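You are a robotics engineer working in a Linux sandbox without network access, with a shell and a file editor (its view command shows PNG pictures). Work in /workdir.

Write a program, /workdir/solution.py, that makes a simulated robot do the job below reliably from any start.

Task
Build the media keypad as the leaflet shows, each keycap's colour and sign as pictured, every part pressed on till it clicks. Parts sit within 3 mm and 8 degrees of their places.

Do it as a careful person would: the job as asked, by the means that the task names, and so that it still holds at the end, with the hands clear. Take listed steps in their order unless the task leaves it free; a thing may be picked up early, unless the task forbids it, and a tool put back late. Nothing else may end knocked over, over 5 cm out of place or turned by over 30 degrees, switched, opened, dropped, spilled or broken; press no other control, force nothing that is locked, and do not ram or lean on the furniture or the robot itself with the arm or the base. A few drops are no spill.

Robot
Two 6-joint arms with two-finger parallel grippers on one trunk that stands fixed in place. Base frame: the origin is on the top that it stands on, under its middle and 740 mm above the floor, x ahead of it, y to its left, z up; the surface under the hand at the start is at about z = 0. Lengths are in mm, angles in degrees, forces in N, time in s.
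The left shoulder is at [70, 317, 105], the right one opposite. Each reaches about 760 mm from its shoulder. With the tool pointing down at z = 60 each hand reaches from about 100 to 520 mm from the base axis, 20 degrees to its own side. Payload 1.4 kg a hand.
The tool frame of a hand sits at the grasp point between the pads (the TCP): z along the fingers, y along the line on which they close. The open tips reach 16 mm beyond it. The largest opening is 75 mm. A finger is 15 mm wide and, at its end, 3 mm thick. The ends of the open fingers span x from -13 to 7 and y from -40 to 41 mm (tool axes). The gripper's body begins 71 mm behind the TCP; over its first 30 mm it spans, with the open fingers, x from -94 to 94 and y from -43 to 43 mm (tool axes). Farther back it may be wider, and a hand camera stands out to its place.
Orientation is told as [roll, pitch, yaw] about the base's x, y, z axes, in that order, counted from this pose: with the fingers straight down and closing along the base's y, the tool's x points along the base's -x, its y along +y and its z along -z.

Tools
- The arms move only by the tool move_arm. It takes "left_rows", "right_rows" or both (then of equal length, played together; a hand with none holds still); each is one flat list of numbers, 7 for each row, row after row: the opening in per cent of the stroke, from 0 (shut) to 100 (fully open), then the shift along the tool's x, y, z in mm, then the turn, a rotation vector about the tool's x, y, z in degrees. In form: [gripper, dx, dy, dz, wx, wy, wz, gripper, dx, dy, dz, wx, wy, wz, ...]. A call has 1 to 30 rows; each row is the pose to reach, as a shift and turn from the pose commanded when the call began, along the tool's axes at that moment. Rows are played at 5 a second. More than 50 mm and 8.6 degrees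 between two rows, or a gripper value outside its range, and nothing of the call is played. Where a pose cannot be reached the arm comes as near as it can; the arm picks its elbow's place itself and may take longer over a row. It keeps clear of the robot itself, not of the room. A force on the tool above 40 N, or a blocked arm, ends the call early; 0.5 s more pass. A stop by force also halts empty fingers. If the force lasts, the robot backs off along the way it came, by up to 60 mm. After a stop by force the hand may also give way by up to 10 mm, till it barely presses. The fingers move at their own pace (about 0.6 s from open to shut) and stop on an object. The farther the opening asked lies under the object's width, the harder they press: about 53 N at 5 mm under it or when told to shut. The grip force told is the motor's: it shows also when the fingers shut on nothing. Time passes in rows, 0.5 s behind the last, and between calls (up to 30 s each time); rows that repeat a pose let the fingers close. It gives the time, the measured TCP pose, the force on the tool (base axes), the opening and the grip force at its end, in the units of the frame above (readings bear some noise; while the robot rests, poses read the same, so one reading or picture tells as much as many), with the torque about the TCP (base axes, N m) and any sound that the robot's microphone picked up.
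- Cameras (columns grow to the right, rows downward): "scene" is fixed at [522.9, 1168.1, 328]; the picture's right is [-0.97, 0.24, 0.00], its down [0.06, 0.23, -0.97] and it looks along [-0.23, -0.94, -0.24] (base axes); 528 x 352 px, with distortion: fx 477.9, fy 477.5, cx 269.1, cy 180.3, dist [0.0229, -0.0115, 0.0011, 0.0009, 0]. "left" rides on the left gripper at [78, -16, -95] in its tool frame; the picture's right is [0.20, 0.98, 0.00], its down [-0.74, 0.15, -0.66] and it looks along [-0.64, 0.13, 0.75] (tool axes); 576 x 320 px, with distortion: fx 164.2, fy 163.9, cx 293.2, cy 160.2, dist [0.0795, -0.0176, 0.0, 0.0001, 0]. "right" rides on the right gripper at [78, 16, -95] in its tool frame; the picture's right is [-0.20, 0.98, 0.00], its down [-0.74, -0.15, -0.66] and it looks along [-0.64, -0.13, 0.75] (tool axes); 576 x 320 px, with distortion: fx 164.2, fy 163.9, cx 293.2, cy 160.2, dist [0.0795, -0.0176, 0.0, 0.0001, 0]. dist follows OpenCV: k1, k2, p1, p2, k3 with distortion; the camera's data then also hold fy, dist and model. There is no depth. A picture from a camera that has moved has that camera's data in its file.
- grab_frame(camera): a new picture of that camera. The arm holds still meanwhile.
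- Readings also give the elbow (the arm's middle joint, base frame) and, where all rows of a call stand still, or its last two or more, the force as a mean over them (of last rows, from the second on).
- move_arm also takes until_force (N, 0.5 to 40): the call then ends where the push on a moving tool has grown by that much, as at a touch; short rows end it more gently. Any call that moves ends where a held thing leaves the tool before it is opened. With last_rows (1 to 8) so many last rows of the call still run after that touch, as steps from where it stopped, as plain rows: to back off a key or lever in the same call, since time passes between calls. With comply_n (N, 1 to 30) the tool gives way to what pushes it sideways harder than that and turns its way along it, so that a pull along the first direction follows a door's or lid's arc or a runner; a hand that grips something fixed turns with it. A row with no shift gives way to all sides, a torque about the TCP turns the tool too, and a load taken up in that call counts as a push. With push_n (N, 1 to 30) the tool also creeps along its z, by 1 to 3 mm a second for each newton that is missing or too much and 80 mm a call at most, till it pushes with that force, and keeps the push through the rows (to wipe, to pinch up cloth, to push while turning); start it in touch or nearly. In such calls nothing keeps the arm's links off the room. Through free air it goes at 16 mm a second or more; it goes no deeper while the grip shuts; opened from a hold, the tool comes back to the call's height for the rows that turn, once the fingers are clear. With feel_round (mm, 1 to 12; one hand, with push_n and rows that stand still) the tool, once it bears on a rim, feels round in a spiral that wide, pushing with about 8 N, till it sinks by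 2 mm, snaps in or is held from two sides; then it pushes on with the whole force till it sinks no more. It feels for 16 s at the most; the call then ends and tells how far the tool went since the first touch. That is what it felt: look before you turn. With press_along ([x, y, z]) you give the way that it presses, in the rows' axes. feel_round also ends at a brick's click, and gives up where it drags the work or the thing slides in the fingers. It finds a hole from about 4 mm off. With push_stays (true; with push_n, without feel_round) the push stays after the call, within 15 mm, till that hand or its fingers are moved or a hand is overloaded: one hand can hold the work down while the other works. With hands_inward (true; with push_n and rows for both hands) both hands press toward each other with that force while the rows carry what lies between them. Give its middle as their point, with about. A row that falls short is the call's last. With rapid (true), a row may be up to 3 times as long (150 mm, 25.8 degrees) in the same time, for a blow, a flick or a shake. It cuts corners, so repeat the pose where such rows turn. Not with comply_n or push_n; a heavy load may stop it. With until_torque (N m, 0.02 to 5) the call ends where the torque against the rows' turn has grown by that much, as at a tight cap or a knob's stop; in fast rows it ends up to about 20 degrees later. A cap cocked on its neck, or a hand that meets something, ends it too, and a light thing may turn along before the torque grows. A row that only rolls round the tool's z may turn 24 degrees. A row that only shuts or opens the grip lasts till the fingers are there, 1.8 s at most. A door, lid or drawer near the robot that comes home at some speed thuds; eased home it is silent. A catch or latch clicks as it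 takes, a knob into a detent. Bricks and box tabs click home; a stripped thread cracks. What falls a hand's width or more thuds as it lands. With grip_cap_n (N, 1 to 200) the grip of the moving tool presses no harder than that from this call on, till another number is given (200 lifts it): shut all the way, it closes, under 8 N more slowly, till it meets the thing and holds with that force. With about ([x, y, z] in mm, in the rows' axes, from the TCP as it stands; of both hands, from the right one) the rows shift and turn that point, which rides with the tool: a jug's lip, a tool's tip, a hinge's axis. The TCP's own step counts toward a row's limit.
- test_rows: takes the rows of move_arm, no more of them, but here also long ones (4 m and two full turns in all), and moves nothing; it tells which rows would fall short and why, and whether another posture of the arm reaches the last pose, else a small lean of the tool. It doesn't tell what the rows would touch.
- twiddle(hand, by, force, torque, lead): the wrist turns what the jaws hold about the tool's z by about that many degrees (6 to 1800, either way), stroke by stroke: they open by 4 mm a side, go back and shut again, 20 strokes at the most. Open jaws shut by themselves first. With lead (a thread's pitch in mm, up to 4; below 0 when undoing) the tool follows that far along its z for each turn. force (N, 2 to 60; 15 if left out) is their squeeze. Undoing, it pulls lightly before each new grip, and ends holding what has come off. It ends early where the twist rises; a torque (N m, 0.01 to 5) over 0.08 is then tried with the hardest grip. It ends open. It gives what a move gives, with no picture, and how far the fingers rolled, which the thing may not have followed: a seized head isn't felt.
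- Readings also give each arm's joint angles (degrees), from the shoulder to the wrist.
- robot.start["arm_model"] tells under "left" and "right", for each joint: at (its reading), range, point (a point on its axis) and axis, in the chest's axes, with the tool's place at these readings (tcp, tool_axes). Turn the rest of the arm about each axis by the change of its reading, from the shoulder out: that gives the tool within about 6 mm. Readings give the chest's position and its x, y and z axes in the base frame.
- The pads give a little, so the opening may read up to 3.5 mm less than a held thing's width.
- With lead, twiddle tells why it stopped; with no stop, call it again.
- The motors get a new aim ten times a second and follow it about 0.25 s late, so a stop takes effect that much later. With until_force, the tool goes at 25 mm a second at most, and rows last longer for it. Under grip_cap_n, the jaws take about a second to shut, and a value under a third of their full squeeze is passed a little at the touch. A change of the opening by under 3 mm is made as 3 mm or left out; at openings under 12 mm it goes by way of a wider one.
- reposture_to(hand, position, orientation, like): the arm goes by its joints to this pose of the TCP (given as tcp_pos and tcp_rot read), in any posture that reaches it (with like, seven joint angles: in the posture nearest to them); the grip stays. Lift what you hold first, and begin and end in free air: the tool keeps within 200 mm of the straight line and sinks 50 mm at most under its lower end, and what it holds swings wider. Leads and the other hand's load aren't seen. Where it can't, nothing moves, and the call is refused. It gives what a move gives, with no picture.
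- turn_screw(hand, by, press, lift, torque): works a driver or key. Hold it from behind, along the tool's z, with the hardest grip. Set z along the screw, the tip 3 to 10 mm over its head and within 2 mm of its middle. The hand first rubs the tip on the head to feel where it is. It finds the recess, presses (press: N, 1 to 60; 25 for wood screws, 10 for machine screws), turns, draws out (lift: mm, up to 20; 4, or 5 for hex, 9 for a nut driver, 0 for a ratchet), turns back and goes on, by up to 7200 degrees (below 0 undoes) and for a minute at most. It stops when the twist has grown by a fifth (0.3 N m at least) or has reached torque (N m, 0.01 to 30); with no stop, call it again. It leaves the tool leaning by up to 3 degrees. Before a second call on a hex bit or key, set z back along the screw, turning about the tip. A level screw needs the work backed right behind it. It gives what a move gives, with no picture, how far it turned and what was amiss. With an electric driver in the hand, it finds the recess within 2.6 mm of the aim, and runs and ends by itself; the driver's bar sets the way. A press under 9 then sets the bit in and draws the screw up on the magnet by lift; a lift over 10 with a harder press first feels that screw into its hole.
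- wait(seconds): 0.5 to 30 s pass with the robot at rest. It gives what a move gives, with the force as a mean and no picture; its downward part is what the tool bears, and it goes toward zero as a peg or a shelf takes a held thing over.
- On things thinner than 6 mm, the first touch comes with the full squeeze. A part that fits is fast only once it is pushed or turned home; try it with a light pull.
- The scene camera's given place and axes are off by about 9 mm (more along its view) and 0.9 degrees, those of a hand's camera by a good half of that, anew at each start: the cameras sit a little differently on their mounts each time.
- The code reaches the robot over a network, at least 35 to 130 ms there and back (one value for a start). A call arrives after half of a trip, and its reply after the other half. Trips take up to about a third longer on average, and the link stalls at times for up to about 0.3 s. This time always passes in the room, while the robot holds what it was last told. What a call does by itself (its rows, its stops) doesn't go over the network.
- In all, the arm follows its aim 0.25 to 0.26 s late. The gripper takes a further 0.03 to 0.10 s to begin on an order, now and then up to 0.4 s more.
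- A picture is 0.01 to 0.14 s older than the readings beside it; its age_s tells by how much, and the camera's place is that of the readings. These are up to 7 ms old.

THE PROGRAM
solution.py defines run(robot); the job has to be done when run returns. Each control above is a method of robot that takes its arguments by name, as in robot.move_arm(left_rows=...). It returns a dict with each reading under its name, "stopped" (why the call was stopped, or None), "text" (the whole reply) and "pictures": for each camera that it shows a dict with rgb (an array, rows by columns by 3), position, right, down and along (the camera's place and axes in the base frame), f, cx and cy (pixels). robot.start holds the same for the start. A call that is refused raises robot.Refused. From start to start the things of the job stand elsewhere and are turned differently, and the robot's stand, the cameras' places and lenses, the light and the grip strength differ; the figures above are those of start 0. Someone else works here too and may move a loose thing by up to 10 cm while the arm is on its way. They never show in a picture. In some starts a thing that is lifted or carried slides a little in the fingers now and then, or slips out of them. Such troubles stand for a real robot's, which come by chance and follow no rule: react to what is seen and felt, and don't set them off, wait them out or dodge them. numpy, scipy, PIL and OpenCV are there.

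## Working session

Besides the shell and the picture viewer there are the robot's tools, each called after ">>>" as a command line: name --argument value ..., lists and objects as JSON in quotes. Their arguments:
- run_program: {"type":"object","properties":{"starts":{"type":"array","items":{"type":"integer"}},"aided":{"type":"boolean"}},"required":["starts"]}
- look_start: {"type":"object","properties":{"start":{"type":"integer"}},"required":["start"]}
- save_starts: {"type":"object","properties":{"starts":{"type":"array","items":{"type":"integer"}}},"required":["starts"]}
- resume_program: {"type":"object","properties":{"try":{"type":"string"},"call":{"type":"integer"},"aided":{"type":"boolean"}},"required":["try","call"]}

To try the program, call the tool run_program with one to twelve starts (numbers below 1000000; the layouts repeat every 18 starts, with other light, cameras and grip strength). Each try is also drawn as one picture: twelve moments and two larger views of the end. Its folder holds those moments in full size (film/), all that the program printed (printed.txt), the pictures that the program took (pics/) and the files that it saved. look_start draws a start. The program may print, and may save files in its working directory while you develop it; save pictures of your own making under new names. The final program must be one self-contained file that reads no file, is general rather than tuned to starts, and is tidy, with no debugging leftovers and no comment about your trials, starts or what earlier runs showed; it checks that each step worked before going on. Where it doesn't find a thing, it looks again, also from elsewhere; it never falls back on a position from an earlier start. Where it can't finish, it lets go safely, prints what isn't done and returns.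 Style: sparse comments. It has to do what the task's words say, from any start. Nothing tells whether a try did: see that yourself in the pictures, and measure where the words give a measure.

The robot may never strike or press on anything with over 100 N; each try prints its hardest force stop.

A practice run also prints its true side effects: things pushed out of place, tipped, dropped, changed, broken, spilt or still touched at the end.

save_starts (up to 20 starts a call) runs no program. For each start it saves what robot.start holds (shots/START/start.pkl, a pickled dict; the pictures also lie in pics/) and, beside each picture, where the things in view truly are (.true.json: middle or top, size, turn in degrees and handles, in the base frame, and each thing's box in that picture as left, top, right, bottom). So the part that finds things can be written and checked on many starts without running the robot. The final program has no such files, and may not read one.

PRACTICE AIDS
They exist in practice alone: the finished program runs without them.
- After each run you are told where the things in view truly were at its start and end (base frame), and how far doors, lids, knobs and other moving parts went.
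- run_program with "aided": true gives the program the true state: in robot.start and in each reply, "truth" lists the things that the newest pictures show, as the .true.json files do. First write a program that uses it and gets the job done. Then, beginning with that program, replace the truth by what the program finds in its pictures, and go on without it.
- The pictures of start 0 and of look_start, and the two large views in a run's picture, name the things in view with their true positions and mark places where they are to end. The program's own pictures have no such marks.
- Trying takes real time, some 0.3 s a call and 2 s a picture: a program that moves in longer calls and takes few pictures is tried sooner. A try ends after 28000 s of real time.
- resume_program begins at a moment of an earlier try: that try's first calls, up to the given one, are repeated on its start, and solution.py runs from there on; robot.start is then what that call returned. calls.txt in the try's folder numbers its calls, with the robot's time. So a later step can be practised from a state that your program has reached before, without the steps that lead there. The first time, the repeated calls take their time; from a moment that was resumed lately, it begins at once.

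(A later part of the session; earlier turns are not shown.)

```bash
cd /workdir; wc -l src/*.py dev/*.py; cat src/a_geom.py src/b_models.py
```

```text
    91 src/a_geom.py
   136 src/b_models.py
   183 src/c_fit.py
    63 src/d_arm.py
    91 src/d_view.py
   185 src/e_hand.py
    37 src/f_things.py
   125 src/g_room.py
    96 src/h_survey.py
    28 dev/base0.py
    32 dev/e1.py
    31 dev/e2.py
    40 dev/e3.py
    28 dev/e4.py
    19 dev/e5.py
    40 dev/e6.py
    13 dev/e7.py
    16 dev/e8.py
    34 dev/kin.py
     1 dev/lay.py
    18 dev/layouts.py
    94 dev/lib.py
    13 dev/rec.py
    13 dev/show.py
    20 dev/t1.py
    28 dev/t10.py
    14 dev/t11.py
     8 dev/t12.py
    11 dev/t13.py
    16 dev/t14.py
    21 dev/t15.py
    25 dev/t16.py
     8 dev/t17.py
    24 dev/t18.py
    16 dev/t2.py
    30 dev/t3.py
    29 dev/t4.py
    27 dev/t5.py
    25 dev/t6.py
    36 dev/t7.py
    18 dev/t8.py
     8 dev/t9.py
    24 dev/view.py
    42 dev/x0.py
    41 dev/x1.py
  1898 total
import itertools
import math

import cv2
import numpy as np
from scipy.spatial.transform import Rotation

X, Y, Z = np.eye(3)


def turn(vector):
    """Rotation matrix of a rotation vector in degrees."""
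    return cv2.Rodrigues(np.radians(np.asarray(vector, float)))[0]


def turn_vector(R):
    return Rotation.from_matrix(R[:3, :3]).as_rotvec(degrees=True)


def frame(R=None, p=(0, 0, 0)):
    T = np.eye(4)
    if R is not None:
        T[:3, :3] = R
    T[:3, 3] = p
    return T


def shift(x, y, z):
    return frame(None, (x, y, z))


def spin(x, y, z):
    return frame(turn((x, y, z)))


DOWN = spin(0, 180, 0)


def inverse(T):
    return frame(T[:3, :3].T, -T[:3, :3].T @ T[:3, 3])


def place(T, points):
    return np.asarray(points, float) @ T[:3, :3].T + T[:3, 3]


def nudge(T, step):
    """T moved by step[:3] and turned about its own origin by step[3:], both in the outer frame."""
    return frame(turn(step[3:]) @ T[:3, :3], T[:3, 3] + step[:3])


def offset(A, B):
    """The step that takes B to A."""
    return np.r_[A[:3, 3] - B[:3, 3], turn_vector(A[:3, :3] @ B[:3, :3].T)]


def norm(v):
    return float(np.linalg.norm(v))


def unit(v):
    return np.asarray(v, float) / max(norm(v), 1e-9)


def angle(a, b):
    return math.degrees(math.acos(np.clip(unit(a) @ unit(b), -1, 1)))


def heading(v):
    return math.degrees(math.atan2(v[1], v[0]))


def wrap(a, period=360):
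    return (a + period / 2) % period - period / 2


def swing(a, b):
    """Rotation vector of the shortest turn from direction a to direction b."""
    return unit(np.cross(a, b)) * angle(a, b)


def level(T, z):
    """The pose laid flat at a height."""
    return shift(*T[:2, 3], z) @ spin(0, 0, heading(T[:3, 0]))


def squared(R):
    u, _, vt = np.linalg.svd(R)
    return u @ vt


PSF, NOISE = 0.6, 20.0
PAINT = {
    "cream": (205, 190, 155), "black": (40, 36, 31), "stem": (165, 35, 28), "glass": (35, 34, 48),
    "stripe": (215, 115, 45), "plug": (150, 135, 105), "copper": (175, 80, 22), "steel": (130, 118, 105),
    "wall": (100, 92, 80), "blue": (45, 80, 140), "green": (45, 130, 62), "purple": (100, 58, 125),
    "yellow": (215, 160, 35), "red": (195, 45, 35), "white": (215, 195, 165), "ink": (45, 40, 35),
    "chalk": (225, 205, 180), "orange": (220, 110, 40),
}


class Piece:
    """A convex solid lofted through rings of points, or one flat ring."""

    def __init__(self, rings, paint, top=None):
        rings = np.asarray(rings, float)
        count, n = rings.shape[:2]
        self.points = rings.reshape(-1, 3)
        faces = [list(range((count - 1) * n, count * n))]
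        faces += [[k * n + i, k * n + (i + 1) % n, k * n + n + (i + 1) % n, k * n + n + i]
                  for k in range(count - 1) for i in range(n)]
        if count > 1:
            faces.append(list(range(n - 1, -1, -1)))
        self.edges = np.array([(a, b) for face in faces for a, b in zip(face, face[1:] + face[:1])])
        self.owner = np.repeat(np.arange(len(faces)), [len(face) for face in faces])
        self.paints = [top or paint] + [paint] * (len(faces) - 1)
        self.settle()

    def settle(self):
        self.normals = np.zeros((len(self.paints), 3))
        np.add.at(self.normals, self.owner, np.cross(*self.points[self.edges.T]))
        self.normals /= np.linalg.norm(self.normals, axis=1, keepdims=True)
        first = self.edges[np.searchsorted(self.owner, np.arange(len(self.paints))), 0]
        self.levels = (self.normals * self.points[first]).sum(1)
        self.low, self.high = self.points.min(0), self.points.max(0)
        self.regions = [(name, tuple(np.round(normal * 2))) if name in PAINT else (name, None)
                        for name, normal in zip(self.paints, self.normals)]

    def moved(self, T):
        other = object.__new__(Piece)
        other.points, other.edges, other.owner, other.paints = place(T, self.points), self.edges, self.owner, self.paints
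        other.settle()
        return other

    def distance(self, eye):
        gap = np.maximum(np.maximum(self.low - eye, eye - self.high), 0)
        return round(gap[2], 3), gap[0] ** 2 + gap[1] ** 2


class Model:
    def __init__(self, pieces, loose=False):
        self.pieces, self.loose = pieces, loose
        self.corners = np.vstack([p.points for p in pieces if p.paints[0] != "mask"])
        self.radius = float(np.linalg.norm(self.corners, axis=1).max())


def oblong(z, w, d=None, at=(0, 0)):
    d = w if d is None else d
    return [(at[0] + a * w / 2, at[1] + b * d / 2, z) for a, b in ((1, 1), (-1, 1), (-1, -1), (1, -1))]


def circle(z, width, at=(0, 0), n=12):
    turns = np.arange(n) * 2 * math.pi / n
    return [(at[0] + width / 2 * math.cos(a), at[1] + width / 2 * math.sin(a), z) for a in turns]


CASE_HEIGHT, HOLDER_HEIGHT, TRAY_FLOOR = 16.8, 12.0, 4.0
HOLES = [(-23 + 19 * i, y) for y in (19.05, -19.05) for i in (-1, 0, 1)]
SLOT, SHAFT = (38.0, 25.0), (38.0, -19.5)
SOCKETS = [(-25.5 + 48 * i, y) for y in (24, -24) for i in (-1, 0, 1)]
SIGNS = {"blue": (180, "skip"), "green": (0, "plain"), "purple": (0, "skip"),
         "yellow": (-90, "plain"), "red": (90, "eject"), "white": (90, "plain")}


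def switch_model():
    return Model([Piece([oblong(-6.2, 10.5), oblong(-4.4, 13.5), oblong(0, 13.5)], "black"),
                  Piece([oblong(0, 15.6), oblong(2.8, 15.6), oblong(6.4, 12.5)], "cream"),
                  Piece([oblong(6.4, 6.4), oblong(6.67, 6.4)], "stem"),
                  Piece([oblong(6.67, 4.1, 1.24), oblong(10, 4.1, 1.24)], "stem"),
                  Piece([oblong(6.67, 1.24, 4.1), oblong(10, 1.24, 4.1)], "stem")], loose=True)


def cap_model(colour):
    direction, sign = SIGNS[colour]
    width, length, at, bar = {"plain": (7.7, 6.0, 0, None), "skip": (7.05, 4.4, -0.37, (1.65, 3.0)),
                              "eject": (7.5, 4.7, 1.87, (1.84, -2.34))}[sign]
    rings = [[(at + length / 2, 0, 0), (at - length / 2, width / 2, 0), (at - length / 2, -width / 2, 0)]]
    rings += [oblong(0, bar[0], width, (bar[1], 0))] if bar else []
    ink = "ink" if colour in ("white", "yellow") else "chalk"
    marks = [Piece([place(shift(0, 0, 9.92) @ spin(0, 0, direction), ring)], ink) for ring in rings]
    return Model([Piece([oblong(0, 18), oblong(4.4, 18), oblong(9.9, 15.05)], colour)] + marks)


def display_model():
    return Model([Piece([oblong(0, 34, 20), oblong(9.8, 34, 20), oblong(10.4, 32.8, 18.8)], "black"),
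                  Piece([oblong(10.42, 28.5, 11.7, (0, 2.5))], "glass"),
                  Piece([oblong(10.4, 28, 2.1, (0, -7)), oblong(10.8, 28, 2.1, (0, -7))], "stripe"),
                  Piece([oblong(z, 10.8 - less, 2.4 - less, (0, 4.9)) for z, less in ((-6.6, 0.8), (-5.1, 0), (0, 0))],
                        "plug")], loose=True)


def knob_model():
    return Model([Piece([circle(0, 22, n=16), circle(13.3, 22, n=16), circle(14.8, 19.6, n=16)], "copper")])


def case_model(extra=()):
    """The plate's openings only: its glossy rim shows no steady edge."""
    pieces = [Piece([oblong(-1, 140, 100)], "mask"), Piece([oblong(-0.5, 116, 66, (0, 3))], "plate"),
              Piece([oblong(0.01, 11.2, 2.8, SLOT)], "black"),
              Piece([circle(0, 13, SHAFT), circle(14, 9, SHAFT)], "mask")]
    return Model(pieces + [Piece([oblong(0.01, 13.5, at=at)], "hole") for at in HOLES] + list(extra))


def holder_model():
    pieces = [Piece([oblong(-14, 212, 108), oblong(-6, 204, 100)], "mask"),
              Piece([oblong(-6, 204, 100), oblong(0, 204, 100)], "side", top="top"),
              Piece([oblong(0.01, 11.2, 2.8, (72, 5.1))], "black")]
    return Model(pieces + [Piece([oblong(0.01, 14, at=at)], "hole") for at in SOCKETS])


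FINGER = np.array([(-52, -64, 8, 3.3, 24.9, 3.8), (-25, -41.2, 8.45, 1.36, 12.8, 2.26),
                   (-5, -22, 6.9, 0.26, 6.9, 0.34), (16, -4.2, 7.9, 0, 2.77, 0)])


def finger_pieces(width, paint="finger", more=0.0):
    """Both fingers in the hand's frame, as wedges from the root to the tip."""
    sections = FINGER.copy()
    sections[-1, 0] += more
    pieces = []
    for side in (1, -1):
        rings = [[(x, side * (width / 2 + y), z) for x, y in (
            (front + more, outer + more), (back - more, rear + 1 + more), (back - more, rear - more),
            (front + more, inner - more))][::side] for z, back, front, inner, outer, rear in sections]
        pieces += [Piece(pair, paint) for pair in zip(rings, rings[1:])]
    return pieces + [Piece([oblong(-90, 20, 130 + width, (10, 0)), oblong(-50, 20, 130 + width, (10, 0))], "mask")]
```

```bash
cd /workdir; cat src/c_fit.py src/d_arm.py src/d_view.py
```

```text
def blur(image, sigma):
    return cv2.GaussianBlur(image, (0, 0), sigma, borderType=cv2.BORDER_REPLICATE)


def local_colour(rgb, weight, sigma):
    """The colours of the weighted pixels, spread smoothly over the whole patch."""
    both = np.dstack([rgb * weight[..., None], weight])
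    h, w = weight.shape
    wide = blur(cv2.resize(both, (w // 3 + 1, h // 3 + 1), interpolation=cv2.INTER_AREA), sigma)
    mix = blur(both, sigma) + 0.02 * cv2.resize(wide, (w, h)) + 1e-4 * both.mean((0, 1))
    return mix[..., :3] / (mix[..., 3:] + 1e-12)


class Lens:
    def __init__(self, picture):
        self.f, self.centre = picture["f"], np.array([picture["cx"], picture["cy"]])
        self.focal = np.array([picture["f"], picture.get("fy", picture["f"])])
        self.dist = np.asarray(picture.get("dist", np.zeros(5)), float)
        self.shape = picture["rgb"].shape[:2]
        pixels = np.dstack(np.meshgrid(np.arange(self.shape[1]), np.arange(self.shape[0])))
        goal = (pixels - self.centre) / self.focal
        xy = goal.copy()
        for _ in range(25):
            xy += goal - self.distort(xy)
        self.rays = np.dstack([xy, np.ones(self.shape)]).astype(np.float32)
        self.reach = 1.1 * float(np.linalg.norm(xy, axis=2).max())

    def distort(self, xy):
        k1, k2, p1, p2, k3 = self.dist
        x, y = xy[..., 0], xy[..., 1]
        r = x * x + y * y
        gain = 1 + r * (k1 + r * (k2 + r * k3))
        return np.stack([x * gain + 2 * p1 * x * y + p2 * (r + 2 * x * x),
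                         y * gain + 2 * p2 * x * y + p1 * (r + 2 * y * y)], -1)

    def project(self, points):
        xy = points[..., :2] / np.maximum(points[..., 2:], 1.0)
        beyond = np.maximum(np.linalg.norm(xy, axis=-1, keepdims=True) / self.reach, 1)
        return self.distort(xy / beyond) * beyond * self.focal + self.centre


class Patch:
    """The part of a picture in which a model is compared with what is seen."""

    def __init__(self, view, model, pose, margin, scale=1):
        self.view, self.model, self.scale = view, model, scale
        uv = view.pixels(place(pose, model.corners))
        size = np.array(view.lens.shape[::-1])
        self.origin = np.clip(np.floor(uv.min(0)) - margin, 0, size - 8 * scale).astype(int)
        end = np.clip(np.ceil(uv.max(0)) + margin, self.origin + 8 * scale, size).astype(int)
        self.size = (end - self.origin) // scale
        self.rgb, self.rays = self.cut(view.rgb), self.cut(view.lens.rays)
        self.valid = self.cut(view.valid) > 0.99
        self.ground = self.cut(view.ground) > 0.99 if model.loose else self.valid
        self.sigma = math.hypot(PSF / scale, 0.5) if scale > 1 else PSF
        if scale > 1:
            self.rgb = blur(self.rgb, 0.5)

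    def cut(self, image):
        (x, y), (w, h), k = self.origin, self.size, self.scale
        part = np.ascontiguousarray(image[y:y + h * k, x:x + w * k], np.float32)
        return cv2.resize(part, (int(w), int(h)), interpolation=cv2.INTER_AREA) if k > 1 else part

    def draw(self, pose):
        """Each region's share of each pixel, and the inverse depth."""
        model, lens = self.model, self.view.lens
        T = inverse(self.view.pose) @ pose
        eye = inverse(T)[:3, 3]
        clear = np.ones(self.size[::-1], np.float32)
        depth = np.zeros_like(clear)
        shares = {}
        for piece in sorted(model.pieces, key=lambda p: p.distance(eye)):
            gaps = piece.normals @ eye - piece.levels
            front = np.flatnonzero(gaps > 0.05)
            points = place(T, piece.points)
            uv = (lens.project(points) - self.origin + 0.5) / self.scale - 0.5
            x0, y0 = np.maximum(np.floor(uv.min(0)).astype(int) - 2, 0)
            x1, y1 = np.minimum(np.ceil(uv.max(0)).astype(int) + 3, self.size)
            if x1 <= x0 or y1 <= y0 or not len(front) or points[:, 2].max() < 5:
                continue
            box = np.s_[y0:y1, x0:x1]
            rays = self.rays[box].reshape(-1, 3).T
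            edges = np.flatnonzero(gaps[piece.owner] > 0.05)
            planes = np.cross(points[piece.edges[edges, 1]], points[piece.edges[edges, 0]])
            planes *= lens.f / self.scale / (np.linalg.norm(planes[:, :2], axis=1, keepdims=True) + 1e-9)
            outside = np.clip(0.5 - planes.astype(np.float32) @ rays, 0, 1)
            cover = np.maximum(1 - (piece.owner[edges] == front[:, None]).astype(np.float32) @ outside, 0)
            total = cover.sum(0)
            cover *= clear[box].ravel() / np.maximum(total, 1)
            slopes = (-(piece.normals[front] @ T[:3, :3].T) / gaps[front, None]).astype(np.float32)
            near, far = 1 / np.maximum([points[:, 2].min(), points[:, 2].max()], 20)
            depth[box] += (np.clip(slopes @ rays, far, near) * cover).sum(0).reshape(y1 - y0, -1)
            clear[box] *= 1 - np.minimum(total, 1).reshape(y1 - y0, -1)
            for face, part in zip(front, cover):
                region = piece.regions[face]
                if region not in shares:
                    shares[region] = np.zeros_like(clear)
                shares[region][box] += part.reshape(y1 - y0, -1)
        return shares, clear, depth

    def compare(self, pose):
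        """The misfit of each pixel, its weight, the synthetic picture and the inverse depth."""
        shares, clear, depth = self.draw(pose)
        clear = blur(clear, self.sigma)
        shares = {region: blur(share, self.sigma) for region, share in shares.items()}
        weight = self.valid.astype(np.float32)
        for region in [r for r in shares if r[0] == "mask"]:
            weight *= shares.pop(region) < 0.03
        drawn = clear[..., None] * local_colour(self.rgb, weight * self.ground * (clear > 0.93), 2.0)
        for region in [r for r in shares if r[1] is None]:
            share = shares.pop(region)
            drawn += share[..., None] * local_colour(self.rgb, weight * (share > 0.9), 1.5)
        strain, self.colours = 0.0, {}
        inside = (clear < 0.99) & (weight > 0)
        if shares and inside.any():
            names = list(shares)
            stack = np.stack([shares[name] for name in names], -1)
            colours, strain = paint(names, stack[inside], (self.rgb - drawn)[inside], self.view.light, self.scale)
            drawn += stack @ colours
            self.colours = dict(zip(names, colours))
        self.inside, self.strain = inside, strain
        return self.rgb - drawn, weight, drawn, blur(depth, 1.5) / (blur(1 - clear, 1.3) + 1e-6), clear

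    def equations(self, pose, soft):
        misfit, weight, drawn, depth, clear = self.compare(pose)
        error = (misfit ** 2).sum(2) / soft ** 2
        self.cost = float((weight * np.log1p(np.minimum(error, 8))).sum() + self.strain / soft ** 2)
        self.area = float(self.inside.sum())
        self.misfit = math.sqrt(float(np.minimum(error, 8)[self.inside].sum()) / max(self.area, 1)) * soft
        gu, gv = (cv2.Sobel(drawn, cv2.CV_32F, a, 1 - a, ksize=1, scale=0.5) for a in (1, 0))
        use = (clear < 0.98) & (weight > 0) & ((gu ** 2 + gv ** 2).sum(2) > 4)
        rays, near = self.rays[use], np.clip(depth[use], 1e-3, 0.05)[:, None]
        R, p = self.view.pose[:3, :3], self.view.pose[:3, 3]
        arm = (rays / near) @ R.T + p - pose[:3, 3]
        rates = []
        for axis in (0, 1):
            pull = (R[:, axis] - rays[:, axis:axis + 1] * R[:, 2]) * near * self.view.lens.f / self.scale
            rates.append(np.hstack([pull, np.radians(np.cross(arm, pull))]))
        J = -(gu[use][..., None] * rates[0][:, None] + gv[use][..., None] * rates[1][:, None])
        w = (1 / (1 + error[use]) / NOISE ** 2)[:, None, None]
        J, weighted = J.reshape(-1, 6), (J * w).reshape(-1, 6)
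        return weighted.T @ J, weighted.T @ misfit[use].ravel()


def paint(regions, shares, seen, light, scale):
    """Face colours that explain the pixels best while staying near their materials' colours."""
    n = len(regions)
    base = np.array([PAINT[name] for name, _ in regions], float) * light
    same = np.array([[a[0] == b[0] for b in regions] for a in regions], float)
    shade = np.einsum("ia,jb->iajb", base, base) * (0.35 ** 2 * same + 0.25 ** 2 * np.eye(n))[:, None, :, None]
    tint = 0.1 * np.linalg.norm(base, axis=1) / 2 + 6
    spread = shade.reshape(3 * n, 3 * n) + np.kron(np.outer(tint, tint) * (same + 0.3 * np.eye(n)), np.eye(3))
    stiffness = np.linalg.inv(spread) * (2 * NOISE / scale) ** 2
    gram = (shares.T @ shares).astype(float)
    change = np.linalg.solve(np.kron(gram, np.eye(3)) + stiffness, (shares.T @ seen - gram @ base).ravel())
    return (base + change.reshape(n, 3)).astype(np.float32), float(change @ stiffness @ change)


class Fit:
    """The pose of a model that matches one or more views best, near a guess."""

    def __init__(self, model, views, guess, slack=(20, 20), plan=((2, 4), (1, 8)), prior=None, around=None):
        self.pose = guess
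        prior = guess if prior is None else prior
        slack = np.repeat(slack, 3) if len(slack) == 2 else np.asarray(slack)
        stiffness = np.diag(1.0 / slack ** 2) if slack.ndim == 1 else slack
        for scale, rounds in plan:
            patches = [Patch(v, model, self.pose if around is None else around, 5 + 4 * scale, scale) for v in views]
            for left in range(rounds, -1, -1):
                parts = [patch.equations(self.pose, 50 if scale > 1 else 30) for patch in patches]
                self.information = sum(part[0] for part in parts)
                pull = sum(part[1] for part in parts) + stiffness @ offset(prior, self.pose)
                step = np.linalg.solve(self.information + stiffness + 0.03 * np.eye(6), pull)
                if not left or max(norm(step[:3]), norm(step[3:]) * model.radius / 57) < 0.03 * scale ** 2:
                    break
                self.pose = nudge(self.pose, step * min(1.3, 4 * scale / norm(step[:3]), 12 / norm(step[3:])))
        self.patches = patches
        self.cost = sum(patch.cost for patch in patches)
        self.area = sum(patch.area for patch in patches)
        self.misfit = max(patch.misfit for patch in patches)
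        self.doubt = np.sqrt(np.diag(np.linalg.inv(self.information + 1e-4 * np.eye(6))))


class Arm:
    """Kinematics of the left arm, from the robot's own description."""

    JOINTS = [0, 1, 3, 4, 5, 6]

    def __init__(self, start):
        model, chest = start["arm_model"]["left"], np.array(start["chest position"])
        self.rest, self.limits, self.points, self.axes = (
            np.array(model[key], float)[self.JOINTS] for key in ("at", "range", "point", "axis"))
        self.points += chest
        self.axes /= np.linalg.norm(self.axes, axis=1, keepdims=True)
        self.tool = frame(squared(np.array(model["tool_axes"]).T), model["tcp"] + chest)
        self.root = self.points[0] * (1, 1, 0)
        gap = self.points[4] - self.points[5]
        self.wrist = place(inverse(self.tool), self.points[5] + self.axes[5] * (gap @ self.axes[5]))

    def chain(self, q):
        """The tool's pose, and a point and the direction of each joint's axis."""
        R, t = np.eye(3), np.zeros(3)
        points, axes = np.empty((6, 3)), np.empty((6, 3))
        for i, step in enumerate(self.axes * (q - self.rest)[:, None]):
            points[i], axes[i] = R @ self.points[i] + t, R @ self.axes[i]
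            R = R @ turn(step)
            t = points[i] - R @ self.points[i]
        return frame(R, t) @ self.tool, points, axes

    def pose(self, q):
        return self.chain(q)[0]

    def rates(self, q, point=None):
        """The tool's pose, and how a point on it shifts and turns for a degree of each joint."""
        T, points, axes = self.chain(q)
        return T, np.vstack([np.radians(np.cross(axes, (T[:3, 3] if point is None else point) - points)).T, axes.T])

    def solve(self, T, near=None):
        """Joint angles for a pose, or None if it lies beyond the arm's length."""
        if near is None:
            swung = heading(place(T, self.wrist) - self.root) - heading(place(self.tool, self.wrist) - self.root)
            near = np.array([self.rest[0] + wrap(swung) * self.axes[0, 2], 35, 120, 50, 90, 0])
            near[5] = turn_vector(T[:3, :3] @ self.pose(near)[:3, :3].T) @ self.chain(near)[2][5]
        q = np.array(near, float)
        for _ in range(25):
            now, J = self.rates(q)
            error = offset(T, now)
            if norm(error) < 0.01:
                q[5] = wrap(q[5])
                return q
            step = np.linalg.solve(J.T @ J + 1e-4 * np.eye(6), J.T @ error)
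            q += step * min(1, 25 / np.abs(step).max())
        return None

    def room(self, q):
        """Degrees left to the nearest joint limit."""
        return -99 if q is None else float(np.minimum(q - self.limits[:, 0], self.limits[:, 1] - q).min())

    def weight(self, q):
        """Gravity's torque at each joint."""
        T, p, axes = self.chain(q)
        centres = np.array([(p[1] + p[2]) / 2, (p[2] + p[3]) / 2, p[3], p[5], place(T, (-44, 0, -95))])
        loads = np.triu(np.ones((6, 5)), -1) * [1.4, 1.0, 0.5, 0.4, 0.7] * 9.81e-3
        return (np.cross(loads @ centres - loads.sum(1)[:, None] * p, -Z) * axes).sum(1)


TABLE = np.array([130, 152, 114], np.float32)


def ramp(value, low, high):
    return np.clip((value - low) / (high - low), 0, 1)


class View:
    """A picture with its colours balanced on the table's green, and what each pixel looks like."""

    def __init__(self, picture, lens=None, balance=None):
        self.lens, self.light = lens or Lens(picture), 1.0
        self.pose = frame(squared(np.c_[picture["right"], picture["down"], picture["along"]]), picture["position"])
        self.rgb = picture["rgb"].astype(np.float32)
        soft = blur(self.rgb, 1.0)
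        r, g, b = soft.transpose(2, 0, 1)
        green = (g > r * 0.99) & (g > b * 1.12) & (g < r * 1.5) & (g > 45)
        if balance is None:
            balance = TABLE / np.median(soft[green], 0) if green.any() else np.ones(3, np.float32)
        elif green.mean() > 0.12:
            balance = 0.8 * balance + 0.2 * TABLE / np.median(soft[green], 0)
        self.balance = balance
        self.rgb *= balance
        self.valid = np.ones(self.lens.shape, np.float32)
        r, g, b = blur(self.rgb, 0.6).transpose(2, 0, 1) + 6
        bright, warm, yellowish = (r + g + b) / 3, (r - g) / (r + g), (g - b) / (g + b)
        table = ramp(-warm, 0.005, 0.045) * ramp(yellowish, 0.03, 0.08) * ramp(warm, -0.3, -0.2)
        orange = ramp(warm, 0.18, 0.26) * ramp(yellowish, 0.1, 0.2)
        grey = ramp(-warm, -0.12, -0.08) * ramp(-yellowish, -0.2, -0.14) * (1 - table)
        around = cv2.morphologyEx(bright, cv2.MORPH_CLOSE, np.ones((25, 25), np.uint8))
        self.looks = {"table": table, "orange": orange, "grey": grey * ramp(bright, 55, 85),
                      "paper": grey * ramp(bright, 130, 230), "dark": ramp(1 - bright / around, 0.15, 0.55)}
        self.ground = ((table + orange > 0.6) & (bright > 40)).astype(np.float32)

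    def pixels(self, points):
        return self.lens.project(place(inverse(self.pose), points))

    def sample(self, image, points):
        """The image's values at a grid of points; zero outside the picture."""
        uv = self.pixels(points).astype(np.float32)
        return cv2.remap(image, uv[..., 0], uv[..., 1], cv2.INTER_LINEAR)

    def outline(self, pieces, pose):
        """Marks the pixels that the pieces cover."""
        mask = np.zeros(self.lens.shape, np.uint8)
        for piece in pieces:
            a, b = piece.points[piece.edges.T]
            uv = self.pixels(place(pose, np.vstack([a, (a + b) / 2])))
            cv2.fillConvexPoly(mask, cv2.convexHull(np.clip(uv * 16, -3e4, 3e4).astype(np.int32)), 1, shift=4)
        return mask > 0

    def hide(self, pieces, pose):
        self.valid = self.valid * ~self.outline(pieces, pose)


def border(z, w, d, count=6):
    corners = np.array(oblong(z, w, d))
    return np.vstack([np.linspace(a, b, count, endpoint=False) for a, b in zip(corners, np.roll(corners, 1, 0))])


def search(views, probes, centre, radius, cell=4.0, yaws=range(0, 360, 4), keep=1):
    """The places on the table where probes (look, weight, points) fit the views best, with their scores."""
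    pad = int(max(np.linalg.norm(np.array(points)[:, :2], axis=1).max() for _, _, points in probes) / cell) + 2
    half = int(radius / cell)
    steps = np.arange(-half - pad, half + pad + 1) * cell
    x, y = np.meshgrid(centre[0] + steps, centre[1] + steps, indexing="ij")
    maps, seen, taps = {}, {}, []
    for look, weight, points in probes:
        for point in points:
            z = round(point[2])
            if (look, z) not in maps:
                grid = np.dstack([x, y, np.full_like(x, z)])
                if z not in seen:
                    seen[z] = np.maximum(sum(v.sample(v.valid, grid) for v in views), 1)
                maps[look, z] = blur(sum(v.sample((v.looks[look] - 0.5) * v.valid, grid) for v in views) / seen[z], 0.5)
            taps.append((maps[look, z], weight / len(points), point))
    size, spots = 2 * half + 1, np.array([point for _, _, point in taps])
    scores = np.zeros((len(yaws), size, size), np.float32)
    for score, yaw in zip(scores, yaws):
        for (image, weight, _), (i, j, _) in zip(taps, np.round(place(spin(0, 0, yaw), spots) / cell).astype(int) + pad):
            score += weight * image[i:i + size, j:j + size]
    scores *= 2 / sum(abs(weight) for _, weight, _ in probes)
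    found = []
    for _ in range(keep):
        k, i, j = np.unravel_index(scores.argmax(), scores.shape)
        found.append((float(scores[k, i, j]), shift(x[i + pad, 0], y[0, j + pad], 0) @ spin(0, 0, yaws[k])))
        near = int(20 / cell)
        scores[np.abs(wrap(np.array(yaws) - yaws[k])) < 30, max(i - near, 0):i + near, max(j - near, 0):j + near] = -1
    return found
```

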